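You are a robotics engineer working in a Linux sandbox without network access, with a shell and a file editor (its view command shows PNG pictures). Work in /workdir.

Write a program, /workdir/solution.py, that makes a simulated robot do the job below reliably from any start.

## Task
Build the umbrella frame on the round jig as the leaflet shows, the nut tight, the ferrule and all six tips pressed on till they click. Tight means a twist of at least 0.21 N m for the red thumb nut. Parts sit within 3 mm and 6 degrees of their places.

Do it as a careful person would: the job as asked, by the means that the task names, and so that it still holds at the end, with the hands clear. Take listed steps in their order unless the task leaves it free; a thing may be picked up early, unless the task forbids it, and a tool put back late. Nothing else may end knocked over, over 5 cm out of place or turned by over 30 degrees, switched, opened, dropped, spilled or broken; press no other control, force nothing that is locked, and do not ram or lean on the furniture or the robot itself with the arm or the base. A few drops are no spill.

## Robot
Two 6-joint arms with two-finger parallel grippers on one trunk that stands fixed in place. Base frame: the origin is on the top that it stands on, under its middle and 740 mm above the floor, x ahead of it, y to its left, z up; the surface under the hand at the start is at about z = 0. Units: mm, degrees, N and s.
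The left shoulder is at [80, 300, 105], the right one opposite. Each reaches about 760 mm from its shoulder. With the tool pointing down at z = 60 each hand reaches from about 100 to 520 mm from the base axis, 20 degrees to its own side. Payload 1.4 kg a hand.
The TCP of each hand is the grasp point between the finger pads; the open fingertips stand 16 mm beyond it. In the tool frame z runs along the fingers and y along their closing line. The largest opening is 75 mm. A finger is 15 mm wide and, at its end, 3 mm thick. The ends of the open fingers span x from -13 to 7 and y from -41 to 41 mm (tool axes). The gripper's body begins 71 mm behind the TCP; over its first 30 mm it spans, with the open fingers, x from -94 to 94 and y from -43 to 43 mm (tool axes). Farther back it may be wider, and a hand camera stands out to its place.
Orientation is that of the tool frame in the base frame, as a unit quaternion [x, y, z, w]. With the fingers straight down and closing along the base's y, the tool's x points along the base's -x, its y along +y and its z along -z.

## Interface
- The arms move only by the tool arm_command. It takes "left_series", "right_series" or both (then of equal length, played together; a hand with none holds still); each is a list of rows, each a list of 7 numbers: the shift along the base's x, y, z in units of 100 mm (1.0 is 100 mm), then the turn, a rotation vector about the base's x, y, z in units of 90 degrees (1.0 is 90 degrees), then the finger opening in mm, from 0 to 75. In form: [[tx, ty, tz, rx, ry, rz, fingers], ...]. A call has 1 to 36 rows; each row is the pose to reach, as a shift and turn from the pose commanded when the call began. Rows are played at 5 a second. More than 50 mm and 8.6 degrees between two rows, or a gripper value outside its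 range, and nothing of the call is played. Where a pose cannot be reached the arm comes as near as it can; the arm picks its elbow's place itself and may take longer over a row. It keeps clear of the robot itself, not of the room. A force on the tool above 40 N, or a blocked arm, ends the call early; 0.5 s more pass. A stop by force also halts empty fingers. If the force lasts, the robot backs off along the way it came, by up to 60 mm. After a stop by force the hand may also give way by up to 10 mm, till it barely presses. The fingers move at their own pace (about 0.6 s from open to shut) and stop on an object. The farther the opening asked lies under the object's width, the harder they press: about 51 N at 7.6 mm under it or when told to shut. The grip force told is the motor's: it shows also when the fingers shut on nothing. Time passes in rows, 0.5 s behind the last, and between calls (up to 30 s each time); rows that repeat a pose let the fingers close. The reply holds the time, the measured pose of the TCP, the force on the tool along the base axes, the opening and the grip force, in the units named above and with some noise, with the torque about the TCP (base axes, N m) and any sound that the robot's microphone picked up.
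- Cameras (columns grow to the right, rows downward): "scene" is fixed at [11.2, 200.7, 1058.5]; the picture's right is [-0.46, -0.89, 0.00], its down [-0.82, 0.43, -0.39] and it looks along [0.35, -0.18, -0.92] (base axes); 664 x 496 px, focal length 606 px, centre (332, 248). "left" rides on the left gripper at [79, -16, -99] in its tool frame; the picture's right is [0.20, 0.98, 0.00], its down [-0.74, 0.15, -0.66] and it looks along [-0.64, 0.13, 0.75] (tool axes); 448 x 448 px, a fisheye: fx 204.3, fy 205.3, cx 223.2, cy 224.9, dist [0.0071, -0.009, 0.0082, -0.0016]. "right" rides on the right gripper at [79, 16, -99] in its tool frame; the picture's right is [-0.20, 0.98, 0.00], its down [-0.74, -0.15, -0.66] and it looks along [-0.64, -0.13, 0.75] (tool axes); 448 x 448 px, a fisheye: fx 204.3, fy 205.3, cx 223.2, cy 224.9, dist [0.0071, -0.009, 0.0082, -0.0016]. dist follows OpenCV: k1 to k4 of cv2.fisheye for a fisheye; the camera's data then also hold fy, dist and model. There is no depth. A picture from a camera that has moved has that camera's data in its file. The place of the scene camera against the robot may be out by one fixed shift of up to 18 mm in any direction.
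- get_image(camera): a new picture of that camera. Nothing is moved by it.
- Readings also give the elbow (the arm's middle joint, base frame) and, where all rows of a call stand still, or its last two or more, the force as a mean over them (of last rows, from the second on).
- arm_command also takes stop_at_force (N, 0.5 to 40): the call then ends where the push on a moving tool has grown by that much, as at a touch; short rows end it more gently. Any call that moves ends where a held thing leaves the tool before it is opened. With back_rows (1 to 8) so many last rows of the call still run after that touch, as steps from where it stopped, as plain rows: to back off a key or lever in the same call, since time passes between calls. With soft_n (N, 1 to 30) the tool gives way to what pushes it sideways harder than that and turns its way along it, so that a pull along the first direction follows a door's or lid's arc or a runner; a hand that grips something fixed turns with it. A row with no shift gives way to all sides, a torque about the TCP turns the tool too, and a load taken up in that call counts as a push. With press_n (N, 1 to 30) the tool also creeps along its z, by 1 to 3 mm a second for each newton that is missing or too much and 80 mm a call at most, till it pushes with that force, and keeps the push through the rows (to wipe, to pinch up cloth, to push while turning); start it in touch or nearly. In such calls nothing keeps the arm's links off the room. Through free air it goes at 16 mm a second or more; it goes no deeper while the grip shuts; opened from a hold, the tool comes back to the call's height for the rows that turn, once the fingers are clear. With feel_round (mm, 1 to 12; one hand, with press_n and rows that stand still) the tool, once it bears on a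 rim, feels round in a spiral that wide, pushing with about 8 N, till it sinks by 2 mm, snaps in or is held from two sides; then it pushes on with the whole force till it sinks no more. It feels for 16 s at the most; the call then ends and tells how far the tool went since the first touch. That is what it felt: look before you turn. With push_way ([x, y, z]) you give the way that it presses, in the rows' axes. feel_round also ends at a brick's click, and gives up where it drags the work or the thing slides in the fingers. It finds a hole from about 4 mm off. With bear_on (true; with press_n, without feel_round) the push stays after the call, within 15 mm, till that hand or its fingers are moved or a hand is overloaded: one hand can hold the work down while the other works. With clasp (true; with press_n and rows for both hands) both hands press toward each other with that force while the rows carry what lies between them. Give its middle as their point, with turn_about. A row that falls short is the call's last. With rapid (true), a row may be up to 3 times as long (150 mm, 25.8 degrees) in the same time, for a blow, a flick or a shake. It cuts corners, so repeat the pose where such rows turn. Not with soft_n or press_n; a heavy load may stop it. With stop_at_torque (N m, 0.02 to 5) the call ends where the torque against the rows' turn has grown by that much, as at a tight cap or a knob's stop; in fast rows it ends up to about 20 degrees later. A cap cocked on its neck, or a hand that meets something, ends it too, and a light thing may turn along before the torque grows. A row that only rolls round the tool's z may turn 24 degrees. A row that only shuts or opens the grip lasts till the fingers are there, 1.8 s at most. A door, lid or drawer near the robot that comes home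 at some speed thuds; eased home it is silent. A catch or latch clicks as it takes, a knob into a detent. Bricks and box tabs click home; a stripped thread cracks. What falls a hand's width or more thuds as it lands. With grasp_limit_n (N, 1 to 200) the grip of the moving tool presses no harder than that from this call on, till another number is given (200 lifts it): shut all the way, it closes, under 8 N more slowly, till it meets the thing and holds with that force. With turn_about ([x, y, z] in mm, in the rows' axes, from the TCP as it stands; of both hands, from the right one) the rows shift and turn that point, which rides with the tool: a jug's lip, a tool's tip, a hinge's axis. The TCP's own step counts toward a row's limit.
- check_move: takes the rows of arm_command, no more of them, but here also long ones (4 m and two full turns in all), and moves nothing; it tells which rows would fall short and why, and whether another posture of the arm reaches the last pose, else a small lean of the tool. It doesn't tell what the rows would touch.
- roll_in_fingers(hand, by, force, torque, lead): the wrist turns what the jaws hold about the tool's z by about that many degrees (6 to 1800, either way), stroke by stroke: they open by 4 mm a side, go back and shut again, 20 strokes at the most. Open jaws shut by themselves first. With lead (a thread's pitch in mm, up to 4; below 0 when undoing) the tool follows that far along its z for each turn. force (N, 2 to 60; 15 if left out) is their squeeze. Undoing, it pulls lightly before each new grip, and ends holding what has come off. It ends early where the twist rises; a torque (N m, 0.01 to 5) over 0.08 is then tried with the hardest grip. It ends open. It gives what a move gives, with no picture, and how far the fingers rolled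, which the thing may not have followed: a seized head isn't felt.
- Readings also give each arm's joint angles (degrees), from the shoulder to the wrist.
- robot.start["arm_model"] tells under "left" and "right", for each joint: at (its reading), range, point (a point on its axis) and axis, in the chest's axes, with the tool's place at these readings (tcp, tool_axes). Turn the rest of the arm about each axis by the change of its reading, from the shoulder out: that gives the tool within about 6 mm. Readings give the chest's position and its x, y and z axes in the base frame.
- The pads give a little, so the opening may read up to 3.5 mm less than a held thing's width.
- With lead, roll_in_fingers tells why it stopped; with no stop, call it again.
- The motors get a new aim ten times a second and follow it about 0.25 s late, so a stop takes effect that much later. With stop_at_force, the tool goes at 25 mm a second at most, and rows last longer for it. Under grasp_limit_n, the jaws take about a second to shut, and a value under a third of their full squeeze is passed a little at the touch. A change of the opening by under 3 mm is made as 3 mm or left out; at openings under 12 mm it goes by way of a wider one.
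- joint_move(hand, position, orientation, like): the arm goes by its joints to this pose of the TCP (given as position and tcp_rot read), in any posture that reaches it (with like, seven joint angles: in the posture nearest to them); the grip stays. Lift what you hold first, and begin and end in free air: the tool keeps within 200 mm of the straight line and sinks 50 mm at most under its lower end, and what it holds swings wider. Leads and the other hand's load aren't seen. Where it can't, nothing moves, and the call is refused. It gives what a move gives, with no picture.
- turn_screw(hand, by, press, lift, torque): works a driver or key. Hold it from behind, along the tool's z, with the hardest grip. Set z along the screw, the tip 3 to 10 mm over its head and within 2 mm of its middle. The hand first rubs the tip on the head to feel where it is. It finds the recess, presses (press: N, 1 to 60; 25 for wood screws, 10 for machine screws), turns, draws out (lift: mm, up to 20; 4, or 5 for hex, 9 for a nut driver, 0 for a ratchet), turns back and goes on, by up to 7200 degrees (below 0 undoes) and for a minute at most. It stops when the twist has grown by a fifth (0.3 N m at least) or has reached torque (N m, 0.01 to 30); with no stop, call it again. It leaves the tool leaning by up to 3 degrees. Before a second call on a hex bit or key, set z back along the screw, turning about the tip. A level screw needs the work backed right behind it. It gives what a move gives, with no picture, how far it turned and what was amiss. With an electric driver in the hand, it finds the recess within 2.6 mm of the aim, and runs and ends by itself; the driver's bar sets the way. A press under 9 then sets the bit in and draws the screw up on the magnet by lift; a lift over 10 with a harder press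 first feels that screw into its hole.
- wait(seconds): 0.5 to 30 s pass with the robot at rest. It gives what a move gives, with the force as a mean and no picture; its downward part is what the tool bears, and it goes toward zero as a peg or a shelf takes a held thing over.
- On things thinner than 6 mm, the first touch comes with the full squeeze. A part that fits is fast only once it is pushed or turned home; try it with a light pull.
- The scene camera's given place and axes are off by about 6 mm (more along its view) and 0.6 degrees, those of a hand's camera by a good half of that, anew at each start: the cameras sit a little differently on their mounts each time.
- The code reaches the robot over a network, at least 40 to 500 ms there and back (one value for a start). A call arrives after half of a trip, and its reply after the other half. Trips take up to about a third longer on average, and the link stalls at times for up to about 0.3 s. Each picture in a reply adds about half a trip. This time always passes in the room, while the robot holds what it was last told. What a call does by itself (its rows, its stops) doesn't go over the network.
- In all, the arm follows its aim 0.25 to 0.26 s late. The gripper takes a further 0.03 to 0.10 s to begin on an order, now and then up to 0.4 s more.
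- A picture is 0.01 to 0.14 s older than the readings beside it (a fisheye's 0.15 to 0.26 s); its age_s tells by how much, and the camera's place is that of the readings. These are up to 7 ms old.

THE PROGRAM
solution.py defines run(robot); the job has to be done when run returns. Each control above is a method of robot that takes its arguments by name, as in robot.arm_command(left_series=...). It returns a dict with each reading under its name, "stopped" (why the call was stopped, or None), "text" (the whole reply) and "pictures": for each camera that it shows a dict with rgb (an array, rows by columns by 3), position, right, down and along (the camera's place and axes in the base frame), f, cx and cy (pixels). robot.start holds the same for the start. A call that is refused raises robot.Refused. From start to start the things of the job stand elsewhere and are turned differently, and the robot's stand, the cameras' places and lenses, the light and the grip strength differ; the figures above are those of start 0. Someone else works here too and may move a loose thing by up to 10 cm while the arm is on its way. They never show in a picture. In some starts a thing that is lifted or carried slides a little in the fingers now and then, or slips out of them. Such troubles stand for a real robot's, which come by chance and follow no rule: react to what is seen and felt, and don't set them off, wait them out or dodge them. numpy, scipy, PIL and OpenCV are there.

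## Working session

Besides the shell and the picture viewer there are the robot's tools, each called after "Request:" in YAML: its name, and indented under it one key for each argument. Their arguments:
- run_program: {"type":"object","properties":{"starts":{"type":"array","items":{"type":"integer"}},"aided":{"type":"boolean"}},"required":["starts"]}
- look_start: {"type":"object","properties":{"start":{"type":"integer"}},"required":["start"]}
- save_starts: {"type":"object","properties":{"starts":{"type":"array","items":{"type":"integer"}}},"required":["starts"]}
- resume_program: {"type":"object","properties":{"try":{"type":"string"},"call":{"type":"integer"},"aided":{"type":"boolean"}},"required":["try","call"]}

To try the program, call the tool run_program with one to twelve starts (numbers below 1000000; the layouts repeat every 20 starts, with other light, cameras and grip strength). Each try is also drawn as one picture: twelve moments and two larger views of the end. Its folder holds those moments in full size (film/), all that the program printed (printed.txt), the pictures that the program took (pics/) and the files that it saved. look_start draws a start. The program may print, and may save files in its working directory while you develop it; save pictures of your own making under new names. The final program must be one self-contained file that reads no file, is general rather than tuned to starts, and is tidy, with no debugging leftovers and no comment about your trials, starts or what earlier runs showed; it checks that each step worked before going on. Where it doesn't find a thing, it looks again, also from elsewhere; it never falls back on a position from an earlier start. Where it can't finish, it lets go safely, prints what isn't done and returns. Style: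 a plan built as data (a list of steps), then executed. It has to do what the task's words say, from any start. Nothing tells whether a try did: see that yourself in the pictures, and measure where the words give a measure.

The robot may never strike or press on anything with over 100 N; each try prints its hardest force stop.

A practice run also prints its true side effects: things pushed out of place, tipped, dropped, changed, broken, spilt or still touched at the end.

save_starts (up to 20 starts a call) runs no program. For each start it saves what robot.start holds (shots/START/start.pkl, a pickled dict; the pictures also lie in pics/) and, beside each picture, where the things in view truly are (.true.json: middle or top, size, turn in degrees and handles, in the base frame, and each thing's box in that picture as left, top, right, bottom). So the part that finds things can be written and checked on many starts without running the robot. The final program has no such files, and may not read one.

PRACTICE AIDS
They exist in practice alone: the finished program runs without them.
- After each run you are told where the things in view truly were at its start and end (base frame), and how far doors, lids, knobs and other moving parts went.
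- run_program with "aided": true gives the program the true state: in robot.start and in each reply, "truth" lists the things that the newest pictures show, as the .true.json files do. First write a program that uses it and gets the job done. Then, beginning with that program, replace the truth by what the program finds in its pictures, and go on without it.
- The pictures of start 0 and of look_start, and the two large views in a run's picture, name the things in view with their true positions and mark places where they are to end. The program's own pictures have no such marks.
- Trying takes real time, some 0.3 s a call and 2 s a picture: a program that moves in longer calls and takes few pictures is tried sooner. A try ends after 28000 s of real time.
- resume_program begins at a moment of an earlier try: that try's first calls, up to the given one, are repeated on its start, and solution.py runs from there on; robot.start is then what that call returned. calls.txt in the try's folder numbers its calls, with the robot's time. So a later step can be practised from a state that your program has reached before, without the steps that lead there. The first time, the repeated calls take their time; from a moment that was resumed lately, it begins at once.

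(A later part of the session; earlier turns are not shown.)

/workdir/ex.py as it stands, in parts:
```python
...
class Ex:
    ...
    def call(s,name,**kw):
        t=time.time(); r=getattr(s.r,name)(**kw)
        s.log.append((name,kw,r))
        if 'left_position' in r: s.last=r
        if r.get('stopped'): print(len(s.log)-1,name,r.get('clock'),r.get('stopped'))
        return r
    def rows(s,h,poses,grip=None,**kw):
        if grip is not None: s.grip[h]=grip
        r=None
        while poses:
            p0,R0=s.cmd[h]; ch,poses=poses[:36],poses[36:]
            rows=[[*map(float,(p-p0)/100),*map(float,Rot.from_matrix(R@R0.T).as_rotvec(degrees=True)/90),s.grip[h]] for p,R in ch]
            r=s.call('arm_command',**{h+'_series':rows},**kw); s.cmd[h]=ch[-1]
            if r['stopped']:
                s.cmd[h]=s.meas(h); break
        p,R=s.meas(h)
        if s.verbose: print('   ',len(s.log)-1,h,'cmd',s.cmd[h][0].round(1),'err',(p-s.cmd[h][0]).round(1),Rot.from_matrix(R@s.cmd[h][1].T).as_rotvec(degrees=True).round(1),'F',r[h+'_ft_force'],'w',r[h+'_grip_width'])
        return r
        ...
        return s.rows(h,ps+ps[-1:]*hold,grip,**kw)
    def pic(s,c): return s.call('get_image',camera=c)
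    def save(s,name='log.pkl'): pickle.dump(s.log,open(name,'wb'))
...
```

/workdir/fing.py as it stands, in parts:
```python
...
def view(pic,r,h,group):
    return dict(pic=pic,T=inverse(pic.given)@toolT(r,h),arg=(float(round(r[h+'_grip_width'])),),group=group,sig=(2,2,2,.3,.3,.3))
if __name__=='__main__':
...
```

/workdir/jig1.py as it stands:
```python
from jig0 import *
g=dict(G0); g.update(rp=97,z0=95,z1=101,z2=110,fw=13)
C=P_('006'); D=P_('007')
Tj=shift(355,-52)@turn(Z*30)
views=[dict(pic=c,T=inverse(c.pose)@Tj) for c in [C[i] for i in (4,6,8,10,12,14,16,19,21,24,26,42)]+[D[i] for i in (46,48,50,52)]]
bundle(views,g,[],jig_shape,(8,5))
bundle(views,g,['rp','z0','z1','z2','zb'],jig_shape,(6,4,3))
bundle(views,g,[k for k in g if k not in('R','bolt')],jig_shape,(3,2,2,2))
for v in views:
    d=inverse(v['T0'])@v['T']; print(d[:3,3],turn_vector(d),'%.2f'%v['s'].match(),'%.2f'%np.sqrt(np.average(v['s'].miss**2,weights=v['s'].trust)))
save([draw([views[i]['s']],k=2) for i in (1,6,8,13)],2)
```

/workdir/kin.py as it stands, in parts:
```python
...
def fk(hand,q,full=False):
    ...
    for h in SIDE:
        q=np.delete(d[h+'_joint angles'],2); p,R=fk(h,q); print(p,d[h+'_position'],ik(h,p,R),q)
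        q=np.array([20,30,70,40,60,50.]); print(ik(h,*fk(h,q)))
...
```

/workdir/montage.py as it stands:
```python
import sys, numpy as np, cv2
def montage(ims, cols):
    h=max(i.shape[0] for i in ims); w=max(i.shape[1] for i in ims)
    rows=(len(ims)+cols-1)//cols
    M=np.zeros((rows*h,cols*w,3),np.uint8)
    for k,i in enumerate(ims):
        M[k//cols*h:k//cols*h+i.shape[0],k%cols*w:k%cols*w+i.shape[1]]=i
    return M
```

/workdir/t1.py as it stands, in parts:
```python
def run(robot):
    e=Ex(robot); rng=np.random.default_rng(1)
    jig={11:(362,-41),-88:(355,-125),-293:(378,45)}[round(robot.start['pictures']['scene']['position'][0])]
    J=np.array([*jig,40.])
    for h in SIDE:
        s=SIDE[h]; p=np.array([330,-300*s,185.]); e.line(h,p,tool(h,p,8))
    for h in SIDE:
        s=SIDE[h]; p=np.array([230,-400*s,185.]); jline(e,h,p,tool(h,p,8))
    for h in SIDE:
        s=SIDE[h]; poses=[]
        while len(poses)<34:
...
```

View /workdir/v/a.png

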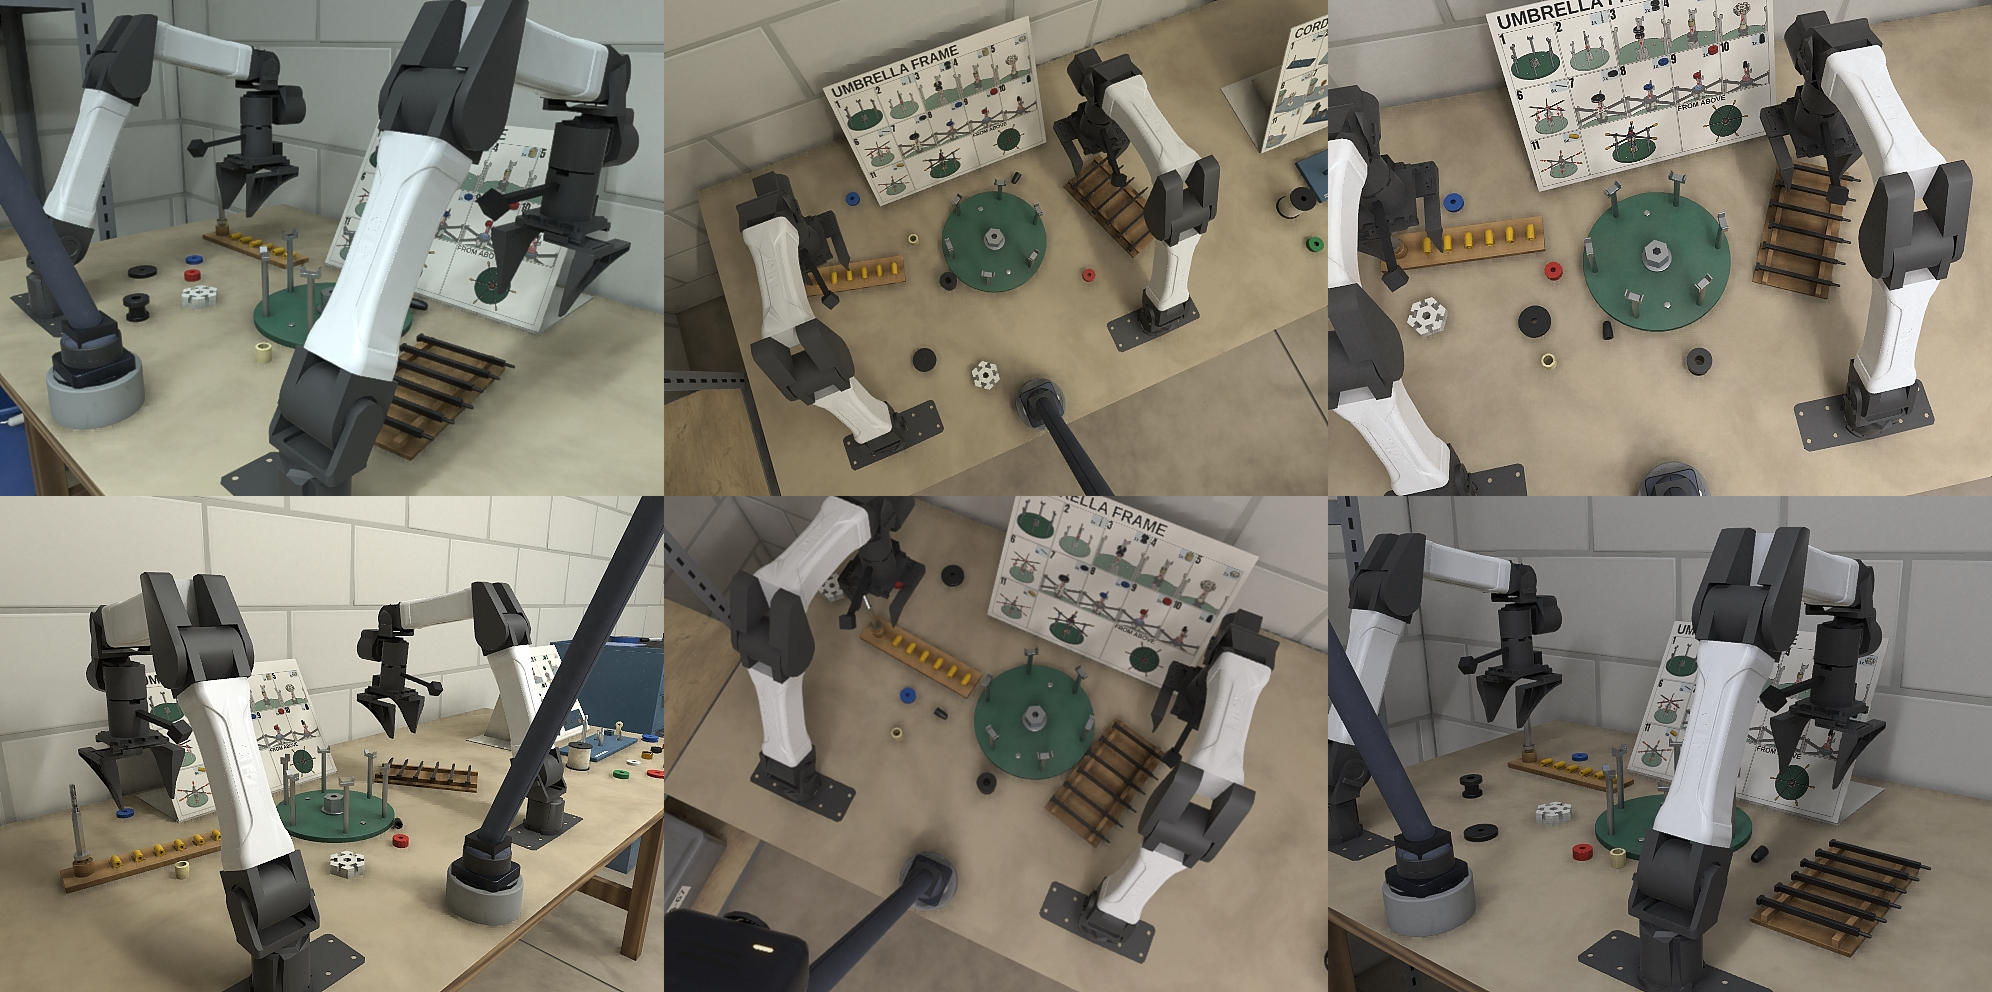

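```bash
cd /workdir; mkdir -p old; cp p1_geo.py p2_fit.py dev.py old/; mv jig0.py jig1.py fing.py kin0.py kin1.py kin2.py kin1.pkl cam0.py t1.py old/ 
cat > p1_geo.py <<'E'
import functools
import itertools

import cv2
import numpy as np
from scipy.optimize import least_squares
from scipy.spatial import ConvexHull
from scipy.spatial.transform import Rotation

X, Y, Z = np.eye(3)


class Setback(Exception):
    """Something did not go as planned; the step may be tried again."""


# ---------------------------------------------------------------- poses (mm, degrees, 4 x 4 matrices)

def length(v):
    return np.linalg.norm(v, axis=-1)


def unit(v):
    v = np.asarray(v, float)
    return v / np.maximum(length(v), 1e-12)[..., None]


def wrap(angle, period=360.0):
    return (angle + period / 2) % period - period / 2


def heading(v):
    return np.degrees(np.arctan2(v[..., 1], v[..., 0]))


def angle_between(a, b):
    return np.degrees(np.arccos(np.clip((unit(a) * unit(b)).sum(-1), -1, 1)))


def pose(position=(0, 0, 0), rotation=np.eye(3)):
    position = np.asarray(position, float)
    T = np.zeros(max(position.shape[:-1], rotation.shape[:-2]) + (4, 4))
    T[..., :3, :3], T[..., :3, 3], T[..., 3, 3] = rotation, position, 1
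    return T


def shift(x=0.0, y=0.0, z=0.0):
    return pose(np.stack(np.broadcast_arrays(x, y, z), -1))


def spin(axis, degrees):
    """Turns about X, Y or Z."""
    k, a = int(axis.argmax()), np.radians(degrees)
    i, j = (k + 1) % 3, (k + 2) % 3
    T = np.zeros(np.shape(a) + (4, 4))
    T[..., k, k] = T[..., 3, 3] = 1
    T[..., i, i] = T[..., j, j] = np.cos(a)
    T[..., j, i], T[..., i, j] = np.sin(a), -np.sin(a)
    return T


def nudge(x):
    """The motion by three shifts and a rotation vector."""
    return pose(x[:3], cv2.Rodrigues(np.radians(np.asarray(x[3:], float)))[0])


def turn_vector(T):
    return Rotation.from_matrix(T[..., :3, :3]).as_rotvec(degrees=True)


def motion(T):
    """The six numbers that `nudge` makes T from."""
    return np.concatenate([T[..., :3, 3], turn_vector(T)], -1)


def inverse(T):
    R = np.swapaxes(T[..., :3, :3], -1, -2)
    return pose(-(R @ T[..., :3, 3:])[..., 0], R)


def place(T, points):
    points = np.asarray(points, float)
    origin = T[:3, 3] if T.ndim == 2 else T[..., None, :3, 3]
    return points @ np.swapaxes(T[..., :3, :3], -1, -2) + origin


def blend(a, b, shares):
    """Poses on the straight way from a to b."""
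    step = motion(inverse(a) @ b)
    return np.array([a @ nudge(step * share) for share in shares])


def combine(*factors):
    """All products of one pose from each list."""
    return functools.reduce(lambda a, b: (a.reshape(-1, 1, 4, 4) @ b.reshape(-1, 4, 4)).reshape(-1, 4, 4), factors)


class Frame:
    """A pose, in the base frame or in a parent frame."""

    def __init__(self, pose, parent=None):
        self.pose, self.parent = pose, parent

    def chain(self):
        return [self] + (self.parent.chain() if self.parent else [])

    def world(self, changes=()):
        T = self.pose @ changes[self] if self in changes else self.pose
        return self.parent.world(changes) @ T if self.parent else T

    def hang(self, parent):
        """Gives the frame another parent without moving it."""
        T = self.world()
        self.pose, self.parent = inverse(parent.world()) @ T if parent else T, parent


# ---------------------------------------------------------------- pictures

def camera_pose(data):
    u, _, v = np.linalg.svd(np.array([data["right"], data["down"], data["along"]], float).T)
    return pose(data["position"], u @ v)


class Picture(Frame):
    """A picture with its lens; `hand` is the hand that carried the camera, as it stood then."""

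    def __init__(self, data, pose, hand=None):
        super().__init__(pose, hand)
        self.rgb = np.asarray(data["rgb"])
        self.focal = np.array([data["f"], data.get("fy", data["f"])], float)
        self.centre = np.array([data["cx"], data["cy"]], float)
        self.dist = data.get("dist")

    def _bend(self, angle):
        a, k = angle * angle, self.dist
        return 1 + a * (k[0] + a * (k[1] + a * (k[2] + a * k[3])))

    def pixels(self, points):
        """Pixels of points in the camera's frame."""
        if self.dist is None:
            return points[..., :2] / np.maximum(points[..., 2:], 1e-3) * self.focal + self.centre
        r = np.hypot(points[..., 0], points[..., 1]) + 1e-9
        angle = np.minimum(np.arctan2(r, points[..., 2]), 1.5)
        return points[..., :2] * (angle * self._bend(angle) / r)[..., None] * self.focal + self.centre

    def project(self, points):
        return self.pixels(place(inverse(self.world()), points))

    def inside(self, pixels, border=3.0):
        rows, columns = self.rgb.shape[:2]
        if self.dist is not None:
            return length(pixels - [columns / 2, rows / 2]) < columns / 2 - 2 - border
        return (abs(pixels - [columns / 2, rows / 2]) < [columns / 2 - border, rows / 2 - border]).all(-1)

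    def read(self, pixels, how=cv2.INTER_LINEAR):
        pixels = np.asarray(pixels, np.float32)
        return cv2.remap(self.rgb.astype(np.float32), pixels[..., 0], pixels[..., 1], how,
                         borderMode=cv2.BORDER_REPLICATE)


# ---------------------------------------------------------------- shapes

def polygon(sides, across, z):
    """Corners of a regular polygon, `across` wide over its flats, with a flat facing along x."""
    a = (np.arange(sides) + 0.5) * 2 * np.pi / sides
    r = across / 2 / np.cos(np.pi / sides)
    return np.c_[r * np.cos(a), r * np.sin(a), np.full(sides, float(z))]


def corners(xs, ys, zs):
    return np.array(list(itertools.product(xs, ys, zs)), float)


def rectangle(x0, x1, half_width, z):
    return np.array([(x0, -half_width, z), (x1, -half_width, z), (x1, half_width, z), (x0, half_width, z)], float)


class Shape:
    """A rigid body: samples of its sharp edges, the round sides that make its outline,
    and the convex solids that hide and obstruct other things."""

    def __init__(self):
        self.edges = np.zeros((0, 4, 3))
        self.sides = []
        self.solids = []
        self.points = np.zeros((0, 3))

    def _add(self, point, tangent, normal_a, normal_b):
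        rows = np.stack(np.broadcast_arrays(point, tangent, normal_a, normal_b), 1)
        self.edges = np.concatenate([self.edges, rows])
        return self

    def line(self, a, b, normal_a, normal_b, count):
        """A straight edge between two faces."""
        a, b = np.asarray(a, float), np.asarray(b, float)
        along = ((np.arange(count) + 1) / (count + 1))[:, None]
        return self._add(a + (b - a) * along, unit(b - a), unit(normal_a), unit(normal_b))

    def outline(self, points, up, counts, closed=True):
        """The edges of a flat face; the corners run anticlockwise about `up`, round a hole clockwise."""
        ends = list(zip(points, np.roll(points, -1, 0)))[:None if closed else -1]
        for (a, b), count in zip(ends, np.resize(counts, len(ends))):
            self.line(a, b, up, np.cross(b - a, up), count)
        return self

    def solid(self, points):
        points = np.asarray(points, float)
        planes = ConvexHull(points).equations
        planes = planes[np.unique(planes.round(4), axis=0, return_index=True)[1]]
        middle = (points.max(0) + points.min(0)) / 2
        self.solids.append((planes, middle, length(points - middle).max()))
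        self.points = np.concatenate([self.points, points])
        return self

    def rod(self, a, b, radius):
        across = np.linalg.svd(np.subtract([b], a))[2][1:]
        ring = polygon(8, 2 * radius, 0)[:, :2] @ across
        return self.solid(np.r_[ring + a, ring + b])

    def prism(self, base, height, counts, upright=2, ends=(-1, 1)):
        top = base + height * Z
        if 1 in ends:
            self.outline(top, Z, counts)
        if -1 in ends:
            self.outline(np.roll(base[::-1], 1, 0)[:], -Z, np.resize(counts, len(base))[::-1])
        for before, here, after in zip(np.roll(base, 1, 0), base, np.roll(base, -1, 0)):
            self.line(here, here + height * Z, np.cross(here - before, Z), np.cross(after - here, Z), upright)
        return self.solid(np.r_[base, top])

    def lathe(self, profile, spacing=3.0):
        """A round body. The (radius, z) corners run outward along the bottom, up and in again."""
        profile = np.asarray(profile, float)
        run = unit(np.roll(profile, -1, 0) - profile)
        normals = np.c_[run[:, 1], -run[:, 0]]
        for i, ((r0, z0), (r1, z1)) in enumerate(zip(profile, np.roll(profile, -1, 0))):
            before, after = normals[i - 1], normals[i]
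            if r0 > 0 and run[i - 1] @ after < 0:
                count = 4 * max(3, int(1.57 * r0 / spacing + 0.37))
                out = polygon(count, 2 * np.cos(np.pi / count), 0)
                self._add(r0 * out + z0 * Z, np.cross(Z, out), before[0] * out + before[1] * Z,
                          after[0] * out + after[1] * Z)
            if z1 > z0:
                self.sides.append((np.eye(4), r0, z0, r1, z1, max(1, int((z1 - z0) / spacing + 0.37))))
                sides = 12 if r0 < 10 else 20 if r0 < 40 else 48
                across = 2 * np.cos(np.pi / sides)
                self.solid(np.r_[polygon(sides, r0 * across, z0), polygon(sides, r1 * across, z1)])
        return self

    def tube(self, radius, z0, z1, bore=0.0, spacing=3.0):
        return self.lathe([(bore, z0), (radius, z0), (radius, z1), (bore, z1)], spacing)

    def join(self, other, T=np.eye(4)):
        R = T[:3, :3]
        edges = other.edges @ R.T
        edges[:, 0] += T[:3, 3]
        self.edges = np.concatenate([self.edges, edges])
        self.points = np.concatenate([self.points, place(T, other.points)])
        self.sides += [(T @ frame, *rest) for frame, *rest in other.sides]
        for planes, middle, radius in other.solids:
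            normals = planes[:, :3] @ R.T
            self.solids.append((np.c_[normals, planes[:, 3] - normals @ T[:3, 3]], place(T, middle), radius))
        return self

    @functools.cached_property
    def bounds(self):
        return self.points.min(0), self.points.max(0)

    def samples(self, eye):
        """Edge points, their tangents, their outward normals (zero off the outline) and whether
        they show to an eye that is given in the shape's frame."""
        point, tangent, a, b = self.edges.transpose(1, 0, 2)
        view = unit(eye - point)
        fa, fb = (a * view).sum(1), (b * view).sum(1)
        on_outline = np.minimum(fa, fb) < 0.02
        shows = (np.maximum(fa, fb) > 0.1) & (on_outline | ((a * b).sum(1) < 0.6))
        out = [(point, tangent, (a + b) * on_outline[:, None], shows)]
        for frame, r0, z0, r1, z1, count in self.sides:
            e = (eye - frame[:3, 3]) @ frame[:3, :3]
            slope = (r1 - r0) / (z1 - z0)
            cosine = (r0 + slope * (e[2] - z0)) / (np.hypot(e[0], e[1]) + 1e-9)
            s = np.tile((np.arange(count) + 0.5) / count, 2)[:, None]
            a = np.arctan2(e[1], e[0]) + np.repeat([-1, 1], count) * np.arccos(min(max(cosine, -1), 1))
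            radial = np.stack([np.cos(a), np.sin(a), 0 * a], 1) @ frame[:3, :3].T
            points = frame[:3, 3] + radial * (r0 + (r1 - r0) * s) + (z0 + (z1 - z0) * s) * frame[:3, 2]
            out.append((points, radial * slope + frame[:3, 2], radial, np.full(2 * count, abs(cosine) < 0.9)))
        return [np.concatenate(column) for column in zip(*out)]

    def hides(self, eye, points, grow=-0.25):
        """Which points lie behind one of the solids, all in the shape's frame."""
        hidden = np.zeros(len(points), bool)
        reach = length(points - eye)
        rays = (points - eye) / reach[:, None]
        for planes, middle, radius in self.solids:
            along = rays @ (middle - eye)
            near = np.flatnonzero((((middle - eye) ** 2).sum() - along ** 2 < (radius + 2 * abs(grow)) ** 2)
                                  & (along - radius < reach) & ~hidden)
            if len(near):
                start = planes[:, :3] @ eye + planes[:, 3] - grow
                rate = rays[near] @ planes[:, :3].T
                crossing = -start / np.where(abs(rate) < 1e-9, 1e-9, rate)
                enter = np.where(rate < 0, crossing, 0).max(1)
                leave = np.where(rate >= 0, crossing, np.inf).min(1)
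                hidden[near] = enter < np.minimum(leave, reach[near] - 0.3)
        return hidden

    def distance(self, points, radii, limit):
        """How far balls in the shape's frame are from its solids, up to `limit`."""
        gaps = np.full(len(points), float(limit))
        low, high = self.bounds
        index = np.flatnonzero(np.maximum(low - points, points - high).max(1) < radii + limit)
        points, radii = points[index], radii[index]
        for planes, middle, radius in self.solids if len(index) else ():
            near = ((points - middle) ** 2).sum(1) < (radii + radius + limit) ** 2
            gap = (points[near] @ planes[:, :3].T + planes[:, 3]).max(1) - radii[near]
            gaps[index[near]] = np.minimum(gaps[index[near]], gap)
        return gaps


class Body(Frame):
    """A shape at a pose."""

    def __init__(self, shape, pose, parent=None):
        super().__init__(pose, parent)
        self.shape = shape

    def hides(self, eye, points, grow=1.0):
        back = inverse(self.world())
        return self.shape.hides(place(back, eye), place(back, points), grow)
E
cat > p2_fit.py <<'E'
from p1_geo import *


# ---------------------------------------------------------------- fitting shapes to pictures

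class Sight:
    """The edges of one body in one picture; `blockers` are the bodies that may hide it."""

    STEP = 0.5

    def __init__(self, picture, body, blockers=(), weight=1.0):
        self.picture, self.body, self.weight = picture, body, weight
        self.blockers = [b for b in blockers if b is not body]
        self.frames = set(picture.chain()) ^ set(body.chain())

    def locate(self, changes):
        return inverse(self.picture.world(changes)) @ self.body.world(changes)

    def select(self, changes):
        """Picks the edge samples that should show, with their pixels and the directions across them."""
        T, picture, shape = self.locate(changes), self.picture, self.body.shape
        eye = inverse(T)[:3, 3]
        points, tangents, outward, shows = shape.samples(eye)
        index = np.flatnonzero(shows & picture.inside(picture.pixels(place(T, points))))
        index = index[~shape.hides(eye, points[index])]
        for blocker in self.blockers:
            to_blocker = inverse(blocker.world(changes)) @ self.body.world(changes)
            index = index[~blocker.shape.hides(place(to_blocker, eye), place(to_blocker, points[index]), 0.6)]
        self.index, self.points = index, points[index]
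        self.pixels = picture.pixels(place(T, self.points))
        run = picture.pixels(place(T, self.points + 0.1 * tangents[index])) - self.pixels
        away = picture.pixels(place(T, self.points + 0.1 * outward[index])) - self.pixels
        self.normals = unit(run[:, ::-1] * [1, -1])
        self.normals[(away * self.normals).sum(1) < 0] *= -1
        self.on_outline = outward[index].any(1)
        return len(index)

    def search(self, changes, reach):
        """Finds the three likeliest edges across each sample, within `reach` pixels."""
        if not self.select(changes):
            self.found = self.strength = np.zeros((0, 3))
            return
        steps = np.arange(-reach - 1.5, reach + 1.6, self.STEP)
        line = self.pixels[:, None] + steps[:, None] * self.normals[:, None]
        beside = self.normals[:, None, ::-1] * [1, -1]
        strips = self.picture.read(np.concatenate([line - beside, line, line + beside]), cv2.INTER_CUBIC)
        profile = strips.reshape(3, *line.shape[:2], 3).mean(0)
        slope = (profile[:, 4:] + profile[:, 3:-1] - profile[:, 1:-3] - profile[:, :-4]) / 3
        level = profile[:, 2:-2].mean(2)
        slope = np.sqrt((slope ** 2).sum(2) + 3 * ((slope - slope.mean(2, keepdims=True)) ** 2).sum(2))
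        before, here, after = slope[:, :-2], slope[:, 1:-1], slope[:, 2:]
        strength = np.where((here >= before) & (here > after), here / (level[:, 1:-1] + 40), 0)
        offset = steps[3:-3] + self.STEP * 0.5 * (before - after) / np.minimum(before - 2 * here + after, -1e-6)
        best = np.argsort(-strength, 1)[:, :3]
        self.found = np.take_along_axis(offset, best, 1)
        strength = np.take_along_axis(strength, best, 1)
        self.strength = np.clip((strength - 0.035) / 0.1, 0, 1) * np.sqrt(strength / (strength[:, :1] + 1e-9))

    def offsets(self, changes):
        moved = self.picture.pixels(place(self.locate(changes), self.points)) - self.pixels
        return (moved * self.normals).sum(1)

    def misses(self, offsets, scale):
        """Distance of each sample from its likeliest edge, and the trust in that edge."""
        miss = offsets[:, None] - self.found
        trust = self.strength / (1 + (miss / scale) ** 2) ** 2
        best = trust.argmax(1)[:, None]
        self.miss = np.take_along_axis(miss, best, 1)[:, 0]
        self.trust = np.take_along_axis(trust, best, 1)[:, 0]
        return self.miss, self.trust * self.weight

    @property
    def match(self):
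        """The share of the expected edges that were found in place; the outline counts most."""
        weights = np.where(self.on_outline, 1.0, 0.3)
        return float(weights[self.trust > 0.12].sum() / max(weights.sum(), 8))


def fit(sights, free, reaches=(6, 3, 2), noise=1.0):
    """Moves the frames in `free`, each known within six spreads or a covariance, till the sights'
    edges lie on those of the pictures. Returns the frames' new covariances."""
    frames = list(free)
    blocks = [slice(6 * i, 6 * i + 6) for i in range(len(frames))]
    prior = np.zeros((6 * len(frames),) * 2)
    for frame, block in zip(frames, blocks):
        spread = np.asarray(free[frame], float)
        prior[block, block] = np.linalg.inv(spread) if spread.ndim == 2 else np.diag(np.maximum(spread, 1e-3) ** -2)
    x = np.zeros(len(prior))
    changes = {frame: np.eye(4) for frame in frames}
    for reach in reaches:
        slopes, x0 = [], x
        for sight in sights:
            sight.search(changes, reach)
            slopes.append(np.zeros((len(sight.points), len(x))))
            for frame, block in zip(frames, blocks):
                for k in range(6) if frame in sight.frames else ():
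                    changed = {**changes, frame: nudge(x[block] + 0.01 * np.eye(6)[k])}
                    slopes[-1][:, block.start + k] = sight.offsets(changed) / 0.01
        for scale in np.geomspace(reach * 0.7, max(reach * 0.25, 0.7), 5):
            hessian, gradient = prior, prior @ x
            for sight, slope in zip(sights, slopes):
                miss, trust = sight.misses(slope @ (x - x0), scale)
                weighted = slope.T * trust / max(noise, scale) ** 2
                hessian, gradient = hessian + weighted @ slope, gradient + weighted @ miss
            x = x - np.linalg.solve(hessian, gradient)
        changes = {frame: nudge(x[block]) for frame, block in zip(frames, blocks)}
    for sight in sights:
        sight.misses(sight.offsets(changes), 0.8)
    for frame in frames:
        frame.pose = frame.pose @ changes[frame]
    covariance = np.linalg.inv(hessian)
    return {frame: covariance[block, block] for frame, block in zip(frames, blocks)}
E
python3 -c "import sys,numpy,scipy,cv2;print(sys.version,numpy.__version__,scipy.__version__,cv2.__version__)"
```

```text
3.13.15 (main, Aug  5 2026, 12:25:43) [GCC 15.3.0] 2.3.5 1.16.1 4.12.0
```

```bash
cd /workdir; sed -i 's/if r0 > 0 and run\[i - 1\] @ after < 0:/if r0 > 0 and run[i - 1] @ after > 0:/; s/np.roll(base\[::-1\], 1, 0)\[:\]/np.roll(base[::-1], 1, 0)/' p1_geo.py
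cat > p3_models.py <<'E'
from p2_fit import *


# ---------------------------------------------------------------- the things of the job

def jig_shape():
    post = Shape().lathe([(0, 9.3), (4.85, 9.3), (4.85, 99.5), (0, 99.5)], spacing=6)
    post.edges = post.edges[:0]
    face = np.array([(-13, 99.5), (13, 99.5), (13, 112.6), (10.9, 112.6), (7.7, 105), (-7.7, 105), (-10.9, 112.6),
                     (-13, 112.6)])
    for s in (1, -1):
        post.outline(np.c_[np.full(8, 4.9 * s), face * [s, 1]], s * X, [5, 2, 0, 2, 5, 2, 0, 2])
        post.line((-4.9, 13 * s, 112.6), (4.9, 13 * s, 112.6), Z, s * Y, 3)
        post.line((-4.9, 13 * s, 99.5), (4.9, 13 * s, 99.5), -Z, s * Y, 3)
        post.solid([(x, y * s, z) for x in (-4.9, 4.9) for y, z in [(13, 105), *face[2:5]]])
    post.solid(corners((-4.9, 4.9), (-13, 13), (99.5, 105)))
    jig = Shape().tube(117.8, 0, 9.3, spacing=4.5).tube(23.6, 9.3, 13.2, spacing=4)
    jig.prism(polygon(6, 34.1, 13.2), 27, 6, 6, ends=(1,)).outline(polygon(6, 12, 40.2)[::-1], Z, 2)
    for k in range(6):
        jig.join(post, spin(Z, 60 * k) @ shift(100))
    return jig


# ---------------------------------------------------------------- the hand, in the tool frame

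FINGER_THICKNESS = np.array([(16, 2.6), (15, 2.8), (8, 4.15), (0, 5.5), (-8, 7.2), (-20, 10.8), (-35, 17.5),
                             (-50, 23.8), (-71, 24)])
FINGER_BACK = np.array([(16, -6, 0), (14, -7, 0.1), (7, -13.6, 0.2), (0, -19.5, 0.2), (-8, -27, 0.8),
                        (-18, -35.8, 1.4), (-30, -46.5, 2.1), (-55, -88, 3), (-71, -92, 3)])


@functools.lru_cache(None)
def hand_shape(opening):
    hand = Shape().solid(corners((-94, 7), (-50, 50), (-85, -71)))
    for s in (1, -1):
        front = np.array([(6, s * (opening / 2 + y), z) for z, y in FINGER_THICKNESS])
        back = np.array([(x, s * (opening / 2 + y), z) for z, x, y in FINGER_BACK])
        inner = np.array([(6, s * opening / 2, z) for z, _ in FINGER_THICKNESS])
        for a, b in zip(front[1:7], front[2:8]):
            hand.line(a, b, X, s * Y, 5)
        for a, b in zip(back[1:6], back[2:7]):
            hand.line(a, b, -s * Y, -s * Y, 4)
        hand.line(inner[0], front[0], X, Z, 1)
        for part in (slice(0, 4), slice(3, 6), slice(5, 7), slice(6, 9)):
            hand.solid(np.r_[front[part], back[part], inner[part]])
    return hand


@functools.lru_cache(None)
def hand_balls(side, opening):
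    """Balls (x, y, z, radius) that fill the hand."""
    balls = [(-44, 0, z, 33) for z in (-105, -135, -165)]
    balls += [(x, y, -78, 14) for x in np.linspace(-86, -1, 5) for y in np.linspace(-42, 42, 5)]
    balls += [(79, 16 * side, -104, 23), (50, 11 * side, -116, 13), (25, 6 * side, -122, 13), (0, 0, -128, 13)]
    for z, count in (14.6, 4), (10.5, 4), (5.5, 4), (0, 4), (-7, 4), (-15, 4), (-24, 4), (-35, 4), (-48, 4), (-62, 5):
        r = np.interp(-z, -FINGER_THICKNESS[:, 0], FINGER_THICKNESS[:, 1]) / 2
        back = np.interp(-z, -FINGER_BACK[:, 0], FINGER_BACK[:, 1])
        balls += [(x, s * (opening / 2 + r), z, r) for x in np.linspace(back + r, 6 - r, count) for s in (1, -1)]
    return np.array(balls, float)
E
cat > p4_arm.py <<'E'
from p3_models import *


# ---------------------------------------------------------------- the arms' geometry

JOINT_RANGES = np.array([[-148, 173], [-88, 118], [20, 175], [-88, 88], [2, 178], [-118, 118]], float)
UPPER_ARM, FOREARM = 264.0, np.hypot(245, 60)
TOOL_IN_WRIST = shift(-44, 0, -166.3) @ spin(Y, 180)


def links(side, q):
    """The frames of the six joints and of the tool; side is 1 for the right arm, -1 for the left."""
    q = np.moveaxis(q, -1, 0)
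    steps = [shift(60, -300 * side, 105) @ spin(Z, side * q[0]), shift(20) @ spin(Y, q[1]),
             shift(z=UPPER_ARM) @ spin(Y, q[2] - 90), shift(245, 0, 60) @ spin(Y, q[3] - 90),
             shift(z=-74) @ spin(X, side * (90 - q[4])), spin(Z, -side * q[5]), TOOL_IN_WRIST]
    return list(itertools.accumulate(steps, np.matmul))


def forward(side, q):
    return links(side, q)[-1]


def backward(side, T):
    """Joint angles for tool poses; NaN out of reach."""
    wrist = T @ inverse(TOOL_IN_WRIST)
    d = wrist[..., :3, 3] - [60, -300 * side, 105]
    azimuth = heading(d)
    M = spin(Z, -azimuth) @ wrist
    lean = np.degrees(np.arcsin(np.clip(-M[..., 1, 2], -1, 1)))
    pitch = np.arctan2(M[..., 0, 2], M[..., 2, 2])
    roll = heading((spin(X, -lean) @ spin(Y, -np.degrees(pitch)) @ M)[..., 0])
    out, up = length(d[..., :2]) - 20 + 74 * np.sin(pitch), d[..., 2] + 74 * np.cos(pitch)
    span = np.hypot(out, up)
    with np.errstate(invalid="ignore"):
        upper = np.arctan2(out, up) - np.arccos((UPPER_ARM ** 2 + span ** 2 - FOREARM ** 2) / (2 * UPPER_ARM * span))
    fore = np.arctan2(60, 245) - np.arctan2(up - UPPER_ARM * np.cos(upper), out - UPPER_ARM * np.sin(upper))
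    return np.stack([side * azimuth, np.degrees(upper), wrap(np.degrees(fore - upper) + 90),
                     wrap(np.degrees(pitch - fore) + 90), 90 - side * lean, -side * roll], -1)


def slack(q):
    """Degrees to the nearest joint's end."""
    return np.nan_to_num(np.minimum(q - JOINT_RANGES[:, 0], JOINT_RANGES[:, 1] - q).min(-1), nan=-99)


def error_terms(side, q):
    """What the true joint angles differ from their readings by: offsets, sag and play under the hand's weight."""
    frames = links(side, q)
    weight = frames[-1] @ [-40, 0, -95, 1]
    lever = np.stack([(np.cross((weight - frame[..., 3])[..., :3], -Z) * (frame[..., :3, :3] @ axis)).sum(-1)
                      for frame, axis in zip(frames, (Z, Y, Y, Y, -side * X, -side * Z))], -1)[..., None]
    one = np.broadcast_to(np.eye(6), q.shape + (6,))
    return np.concatenate([one, (one * lever / 200)[..., 1:5], (one * np.tanh(lever / 5))[..., 3:]], -1)


ERROR_GUESS = np.array([0, 0, 0, 0, 0, 0, 0.2, 0.3, 0.4, 0.4, 0.2, 0.2, 0.2])
ERROR_SPREAD = np.array([1, 1, 1.5, 2.5, 2.5, 2.5, 0.3, 0.3, 0.4, 0.4, 0.15, 0.15, 0.15])


def pose_spread(mm, degrees):
    return np.repeat([mm, degrees], 3).astype(float)


# ---------------------------------------------------------------- one arm

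class Arm:
    """One arm. Poses and joint angles are the true ones, as far as the calibration tells them."""

    def __init__(self, cell, name):
        self.cell, self.name, self.side = cell, name, 1 if name == "right" else -1
        self.errors = ERROR_GUESS.copy()
        self.mount = inverse(self.read_pose()) @ camera_pose(cell.readings["pictures"][name])
        self.opening, self.load = 75.0, None
        self.hand = None
        self.restart()
        self.sense()

    def reading(self, key):
        return self.cell.readings[f"{self.name}_{key}"]

    def read_pose(self):
        return pose(self.reading("position"), Rotation.from_quat(self.reading("tcp_rot")).as_matrix())

    def read_joints(self):
        q = backward(self.side, self.read_pose())
        return q if slack(q) > 0 else np.delete(self.reading("joint angles"), 2)

    def joints(self):
        q = self.read_joints()
        return q + error_terms(self.side, q) @ self.errors

    @property
    def width(self):
        return float(np.clip(self.reading("grip_width"), 0, 75))

    @property
    def shoulder(self):
        return np.array([60, -300 * self.side, 105.0])

    def restart(self):
        """Takes the pose that the arm has as the one that it aims at."""
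        self.commanded, self.goal, self.bias = self.read_pose(), self.joints(), np.zeros(6)

    def sense(self):
        """Renews the hand's frame from the readings."""
        self.hand = Body(hand_shape(round(self.width)), forward(self.side, self.joints()))
        if self.load:
            self.load.parent = self.hand

    def aim(self):
        return forward(self.side, self.goal)

    def play(self, path, **options):
        """Plays joint rows. Returns why the arm did not go all the way, or None."""
        for first in range(0, len(path), 36):
            q = path[first:first + 36]
            poses = forward(self.side, q - error_terms(self.side, q) @ self.errors + self.bias)
            rows = np.c_[(poses - self.commanded)[:, :3, 3] / 100, turn_vector(poses @ inverse(self.commanded)) / 90,
                         np.full(len(q), self.opening)]
            reply = self.cell.call("arm_command", **{f"{self.name}_series": rows.tolist()}, **options)
            self.commanded, self.goal = poses[-1], q[-1]
            self.sense()
            short = next((str(v) for k, v in reply.items() if k.startswith(self.name) and "out of reach" in k), None)
            if reply["stopped"] or short or "press_n" in options:
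                self.restart()
            if reply["stopped"] or short:
                return reply["stopped"] or short
        return None

    def rows_through(self, stations, mm=35.0, degrees=7.5):
        """Rows along straight lines in joint space from the present goal, each row short enough."""
        rows, q = [], self.goal
        for station in stations:
            fine = q + (station - q) * np.linspace(0, 1, 41)[:, None]
            T = forward(self.side, fine)
            steps = motion(inverse(T[:-1]) @ T[1:])
            cost = np.r_[0, np.cumsum(np.maximum.reduce([length(steps[:, :3]) / mm, length(steps[:, 3:]) / degrees,
                                                         abs(np.diff(fine, axis=0)).max(1) / 10]) + 1e-9)]
            shares = np.interp(np.linspace(0, cost[-1], int(cost[-1]) + 2)[1:], cost, np.linspace(0, 1, 41))
            rows.append(q + (station - q) * shares[:, None])
            q = station
        return np.concatenate(rows)

    def rows_along(self, poses, mm=15.0, degrees=7.5):
        """Rows along straight lines of the tool from the present goal."""
        rows, T = [], self.aim()
        for target in poses:
            step = motion(inverse(T) @ target)
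            count = int(max(length(step[:3]) / mm, length(step[3:]) / degrees)) + 1
            rows.append(backward(self.side, blend(T, target, np.arange(1, count + 1) / count)))
            T = target
        rows = np.concatenate(rows)
        if slack(rows).min() < -3:
            raise Setback(f"the {self.name} arm cannot reach along its way")
        return rows

    def move(self, rows):
        """A move through free air."""
        trouble = self.play(np.r_[rows, rows[-1:]])
        if trouble:
            raise Setback(f"the {self.name} arm was stopped: {trouble}")

    def glide(self, *poses, mm=15.0):
        self.move(self.rows_along(poses, mm))

    def travel(self, q):
        """Goes to these joint angles by a clear way."""
        self.bias = np.zeros(6)
        self.move(self.rows_through(self.cell.route(self, q)))

    def grip(self, opening, **options):
        self.opening = float(np.clip(opening, 0, 75))
        self.play(np.repeat([self.goal], 3, 0), **options)

    def picture(self):
        data = self.cell.call("get_image", camera=self.name)["pictures"][self.name]
        self.sense()
        return Picture(data, self.mount, self.hand)

    def balls(self, frames, opening, load):
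        """Centres and radii of balls that fill the hand, what it holds and the arm."""
        hand = hand_balls(self.side, round(opening))
        hand = hand if load is None else np.r_[hand, load]
        parts = [(frames[6], hand), (frames[4], np.array([(0, 0, 0, 36), (40, 0, 0, 36), (0, 0, 74, 40.0)])),
                 (frames[2], np.array([(x, 0, 50, 42.0) for x in range(0, 240, 45)])),
                 (frames[1], np.array([(0, 0, z, 46.0) for z in range(60, 300, 50)]))]
        return (np.concatenate([place(T, balls[:, :3]) for T, balls in parts], 1),
                np.concatenate([balls[:, 3] for _, balls in parts]), len(hand))


# ---------------------------------------------------------------- the robot among its things

class Cell:
    """The robot and what is known of the things around it."""

    ROOMY = 20.0

    def __init__(self, robot):
        self.robot, self.readings = robot, robot.start
        self.sounds = []
        self.left, self.right = self.arms = Arm(self, "left"), Arm(self, "right")
        eye = camera_pose(robot.start["pictures"]["scene"])[:3, 3]
        stand = Shape().tube(62, 0, 70).tube(50, 70, 130).rod((0, 0, 110), eye, 32).rod(eye, eye + 1, 60)
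        for arm in self.arms:
            stand.join(Shape().solid(corners((-40, 40), (-102, 102), (0, 6))).tube(50, 0, 140), pose(arm.shoulder * [1, 1, 0]))
        self.stand = Body(stand, np.eye(4))
        self.bodies = [self.stand]

    def call(self, control, **arguments):
        try:
            reply = getattr(self.robot, control)(**arguments)
        except self.robot.Refused as refusal:
            raise Setback(f"{control} was refused: {refusal}") from refusal
        if "left_position" in reply:
            self.readings = reply
        self.sounds += [str(value) for key, value in reply.items() if "sound" in key]
        return reply

    def other(self, arm):
        return self.left if arm is self.right else self.right

    def clearance(self, arm, q, opening, load=None, ignore=(), table=0.0):
        """For each row of joint angles, the least gap between the arm and anything else.
        `load` are balls in the tool frame; the table's top is taken to lie at the height `table`."""
        frames = links(arm.side, q)
        centres, radii, in_hand = arm.balls(frames, opening, load)
        gaps = centres[..., 2] - radii - table
        points, sizes = centres.reshape(-1, 3), np.tile(radii, len(q))
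        low, high = points.min(0) - 70, points.max(0) + 70
        for body in self.bodies:
            if body.parent is None and body not in ignore:
                box = place(body.pose, corners(*zip(*body.shape.bounds)))
                if (box.max(0) > low).all() and (box.min(0) < high).all():
                    near = np.flatnonzero(points[:, 2] - sizes < box[:, 2].max() + self.ROOMY)
                    gap = body.shape.distance(place(inverse(body.pose), points[near]), sizes[near], self.ROOMY)
                    if body is self.stand:
                        gap[near % len(radii) >= len(radii) - 5] = self.ROOMY
                    gaps.flat[near] = np.minimum(gaps.flat[near], gap)
        big = np.flatnonzero(radii > 11.9)
        other = self.other(arm)
        others, other_radii, _ = other.balls(links(other.side, other.goal[None]), other.opening, None)
        others, other_radii = others[0, other_radii > 20], other_radii[other_radii > 20]
        to_other = length(centres[:, big, None] - others) - radii[big, None] - other_radii - 60
        hand = big[big < in_hand]
        to_self = length(centres[:, hand, None] - centres[:, None, -11:-1]) - radii[hand, None] - radii[-11:-1]
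        to_self[:, :3, 3:6] = self.ROOMY
        return np.minimum.reduce([gaps.min(1), to_other.min((1, 2)), to_self.min((1, 2))]).clip(max=self.ROOMY)

    def route(self, arm, goal):
        """Joint stations of a clear way to the goal."""
        start = arm.goal
        load = place_balls(arm.load.pose, arm.load.kind.balls) if arm.load else None
        ends = self.clearance(arm, np.array([start, goal]), arm.opening, load)
        lifts = [np.array([0, -a, -b, c, 0, 0.0]) for a, b, c in
                 [(0, 0, 0), (10, 0, 0), (20, 0, 0), (35, 0, 0), (10, 20, 0), (25, -15, 0), (50, -10, 0)]]
        ways = [[start + a, goal + b, goal] for a in lifts for b in lifts]
        ways.sort(key=lambda way: length(np.diff([start, *way], axis=0)).sum())
        random = np.random.default_rng(0)
        for _ in range(150):
            a, b, c = random.choice(lifts[:5], 3)
            via = start + (goal - start) * random.uniform(size=6) + 1.5 * c + random.normal(size=6) * 15
            ways.append([start + a, via, goal + b, goal])
        best = (-np.inf, None)
        for way in ways:
            way = [q for before, q in zip([start, *way], way) if abs(q - before).max() > 1e-6] or [goal]
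            if slack(np.array(way)).min() < min(2, slack(goal)):
                continue
            q = arm.rows_through(way, 12, 4)
            gone = np.cumsum(length(np.diff(forward(arm.side, np.r_[[start], q])[:, :3, 3], axis=0)))
            need = np.minimum(np.minimum(ends[0] + 0.15 * gone, ends[1] + 0.15 * (gone[-1] - gone)) - 1.5, 17)
            spare = (self.clearance(arm, q, arm.opening, load) - need).min()
            if spare >= 0:
                return way
            best = max(best, (spare, way), key=lambda entry: entry[0])
        if best[0] < -6:
            raise Setback(f"no clear way for the {arm.name} arm")
        return best[1]


def place_balls(T, balls):
    return np.c_[place(T, balls[:, :3]), balls[:, 3]]
E
cat > dev.py <<'E'
from p4_arm import *
import pickle,glob,time
from montage import montage
np.set_printoptions(precision=2,suppress=True,linewidth=170)
def save(ims,cols,name='v/a.png'): cv2.imwrite('/workdir/'+name,montage([np.ascontiguousarray(i[:,:,::-1]) for i in ims],cols))
def crop(pic,box=None,k=2,gain=1.3):
    if box is None: box=(0,0,pic.rgb.shape[1],330)
    x0,y0,x1,y1=box
    M=np.array([[k,0,-x0*k],[0,k,-y0*k]],float)
    im=cv2.warpAffine(pic.rgb,M,(int(round((x1-x0)*k)),int(round((y1-y0)*k))),flags=cv2.INTER_CUBIC)
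    im=np.ascontiguousarray((255*(im/255.)**(1/gain)).astype(np.uint8))
    def dots(uv,col=(255,0,0),r=1):
        for u,v in np.atleast_2d(uv):
            if abs(u)<5000 and abs(v)<5000: cv2.circle(im,(int(round((u-x0)*k*16)),int(round((v-y0)*k*16))),int(r*16),col,-1,cv2.LINE_AA,4)
    return im,dots
def draw(sights,box=None,k=2,gain=1.3,r=1,text=None,on=None):
    pic=sights[0].picture
    for s in sights: s.search({},2); s.misses(np.zeros(len(s.points)),.8)
    if box=='auto':
        u=np.concatenate([s.pixels for s in (on or sights)]+[np.zeros((0,2))])
        if not len(u): u=np.array([[0,0],[448,448.]])
        c=(u.max(0)+u.min(0))/2; h=(u.max(0)-u.min(0)).max()/2+8
        box=(*(c-h),*(c+h)); k=k/(2*h)
    im,dots=crop(pic,box,k,gain)
    for s in sights:
        if r: dots(s.pixels[s.trust>0.12],(0,255,255),r); dots(s.pixels[s.trust<=0.12],(255,0,0),r)
    if text: cv2.putText(im,str(text),(3,18),0,.6,(255,255,0),2)
    return im
def rms(s): return np.sqrt(np.average(s.miss**2,weights=s.trust+1e-9)) if len(s.miss) else 0
def load(run,name='log.pkl'): return pickle.load(open(glob.glob(f'/workdir/runs/{run}*/{name}')[0],'rb'))
class Fake:
    class Refused(Exception): pass
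    def __init__(s,n): s.start=pickle.load(open(f'/workdir/shots/{n}/start.pkl','rb'))
E
export OMP_NUM_THREADS=1; rm -f v/a.png; python3 - <<'E'
from dev import *
import kin
c=Cell(Fake(7))
for a in c.arms:
    q=np.array([20,30,70,40,60,50.]); print(abs(forward(a.side,q)-pose(*kin.fk(a.name,q))).max(),backward(a.side,forward(a.side,q)),a.read_joints(),a.reading('joint angles'))
    print(error_terms(a.side,q)[:,6:])
    t=time.time(); print(c.clearance(a,np.repeat([a.goal],100,0),75)[0],time.time()-t,len(hand_balls(1,75)))
ims=[];D=[]
for n in range(20):
    c=Cell(Fake(n))
    for a in c.arms:
        p=Picture(c.readings['pictures'][a.name],a.mount,a.hand); s=Sight(p,a.hand)
        cov=fit([s],{p:pose_spread(3,.3)},(12,8,4,2,2)); D.append(np.r_[motion(p.pose@inverse(a.mount)),s.match,rms(s)])
        if s.match<.8 or n<2: ims.append(draw([s],(90,170,370,340),2,1.6,text=f'{n} {s.match:.2f}'))
    if n<20: print(n,c.left.reading('position'),c.right.reading('position'),end='; ')
D=np.array(D); print(); print(D[::2].mean(0),D[1::2].mean(0),D.std(0),D[:,6],np.sqrt(np.diag(cov[p])))
save(ims[:9],3)
E
```

```text
1.1368683772161603e-13 [20. 30. 70. 40. 60. 50.] [ 0.42 26.02 73.31 82.96 89.75  0.42] [0.4, 26.0, 0.0, 73.3, 82.9, 89.8, 0.4]
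[[ 0.    0.    0.    0.    0.    0.    0.  ]
 [ 2.34  0.    0.    0.    0.    0.    0.  ]
 [ 0.    1.68  0.    0.    0.    0.    0.  ]
 [ 0.    0.    0.42  0.    1.    0.    0.  ]
 [ 0.    0.    0.    0.15  0.    1.    0.  ]
 [-0.   -0.   -0.   -0.   -0.   -0.   -0.53]]
20.0 0.014614582061767578 114
1.1368683772161603e-13 [20. 30. 70. 40. 60. 50.] [ 0.29 26.31 71.74 83.1  89.76  0.52] [0.3, 26.3, 0.0, 71.8, 83.0, 89.8, 0.5]
[[ 0.    0.    0.    0.    0.    0.    0.  ]
 [ 2.34  0.    0.    0.    0.    0.    0.  ]
 [ 0.    1.68  0.    0.    0.    0.    0.  ]
 [ 0.    0.    0.42  0.    1.    0.    0.  ]
 [ 0.    0.    0.    0.15  0.    1.    0.  ]
 [-0.   -0.   -0.   -0.   -0.   -0.   -0.53]]
20.0 0.011162519454956055 114
0 [399.1, 297.6, 111.7] [397.6, -296.7, 117.6]; 1 [397.1, 296.6, 110.0] [397.8, -296.7, 117.8]; 2 [398.4, 296.3, 110.2] [398.2, -296.9, 118.1]; 3 [397.6, 296.8, 107.1] [396.7, -297.2, 119.1]; 4 [397.3, 296.4, 109.9] [397.7, -296.3, 118.2]; 5 [397.1, 296.7, 129.9] [397.3, -296.9, 117.8]; 6 [396.9, 296.2, 114.4] [397.7, -296.7, 117.9]; 7 [393.7, 296.5, 123.4] [399.2, -297.2, 127.4]; 8 [396.8, 296.6, 123.7] [399.2, -296.3, 126.6]; 9 [396.8, 296.5, 117.4] [398.4, -296.3, 125.1]; 10 [398.0, 296.8, 109.9] [397.1, -296.5, 118.3]; 11 [396.2, 296.5, 106.1] [398.2, -296.5, 117.3]; 12 [397.4, 296.9, 110.4] [396.6, -296.5, 119.0]; 13 [398.3, 296.7, 107.9] [397.3, -296.3, 117.5]; 14 [393.2, 296.9, 114.5] [394.9, -296.8, 122.3]; 15 [396.6, 296.5, 110.4] [397.4, -296.9, 118.6]; 16 [396.3, 296.8, 117.9] [398.7, -296.7, 125.2]; 17 [396.8, 296.9, 106.6] [399.4, -296.6, 116.0]; 18 [396.9, 296.4, 109.6] [397.5, -297.0, 117.9]; 19 [397.5, 296.1, 110.3] [396.9, -296.8, 118.2]; 
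[-0.06  0.19  0.38 -0.04 -0.03  0.02  0.95  2.69] [ 0.25 -0.08 -0.12 -0.   -0.02  0.01  0.98  0.37] [2.82 2.24 1.97 0.1  0.08 0.07 0.06 3.52] [0.98 0.95 1.   1.   0.98 1.   1.   0.98 1.   0.9  0.97 0.98 1.   0.94 0.98 0.98 0.98 0.98 0.61 1.   0.95 1.   0.95 0.98 0.95 1.   0.94 0.92 0.98 1.   0.97 0.94 0.97
 1.   0.95 0.97 0.94 1.   0.85 1.  ] [0.71 0.58 1.25 0.24 0.27 0.2 ]
```

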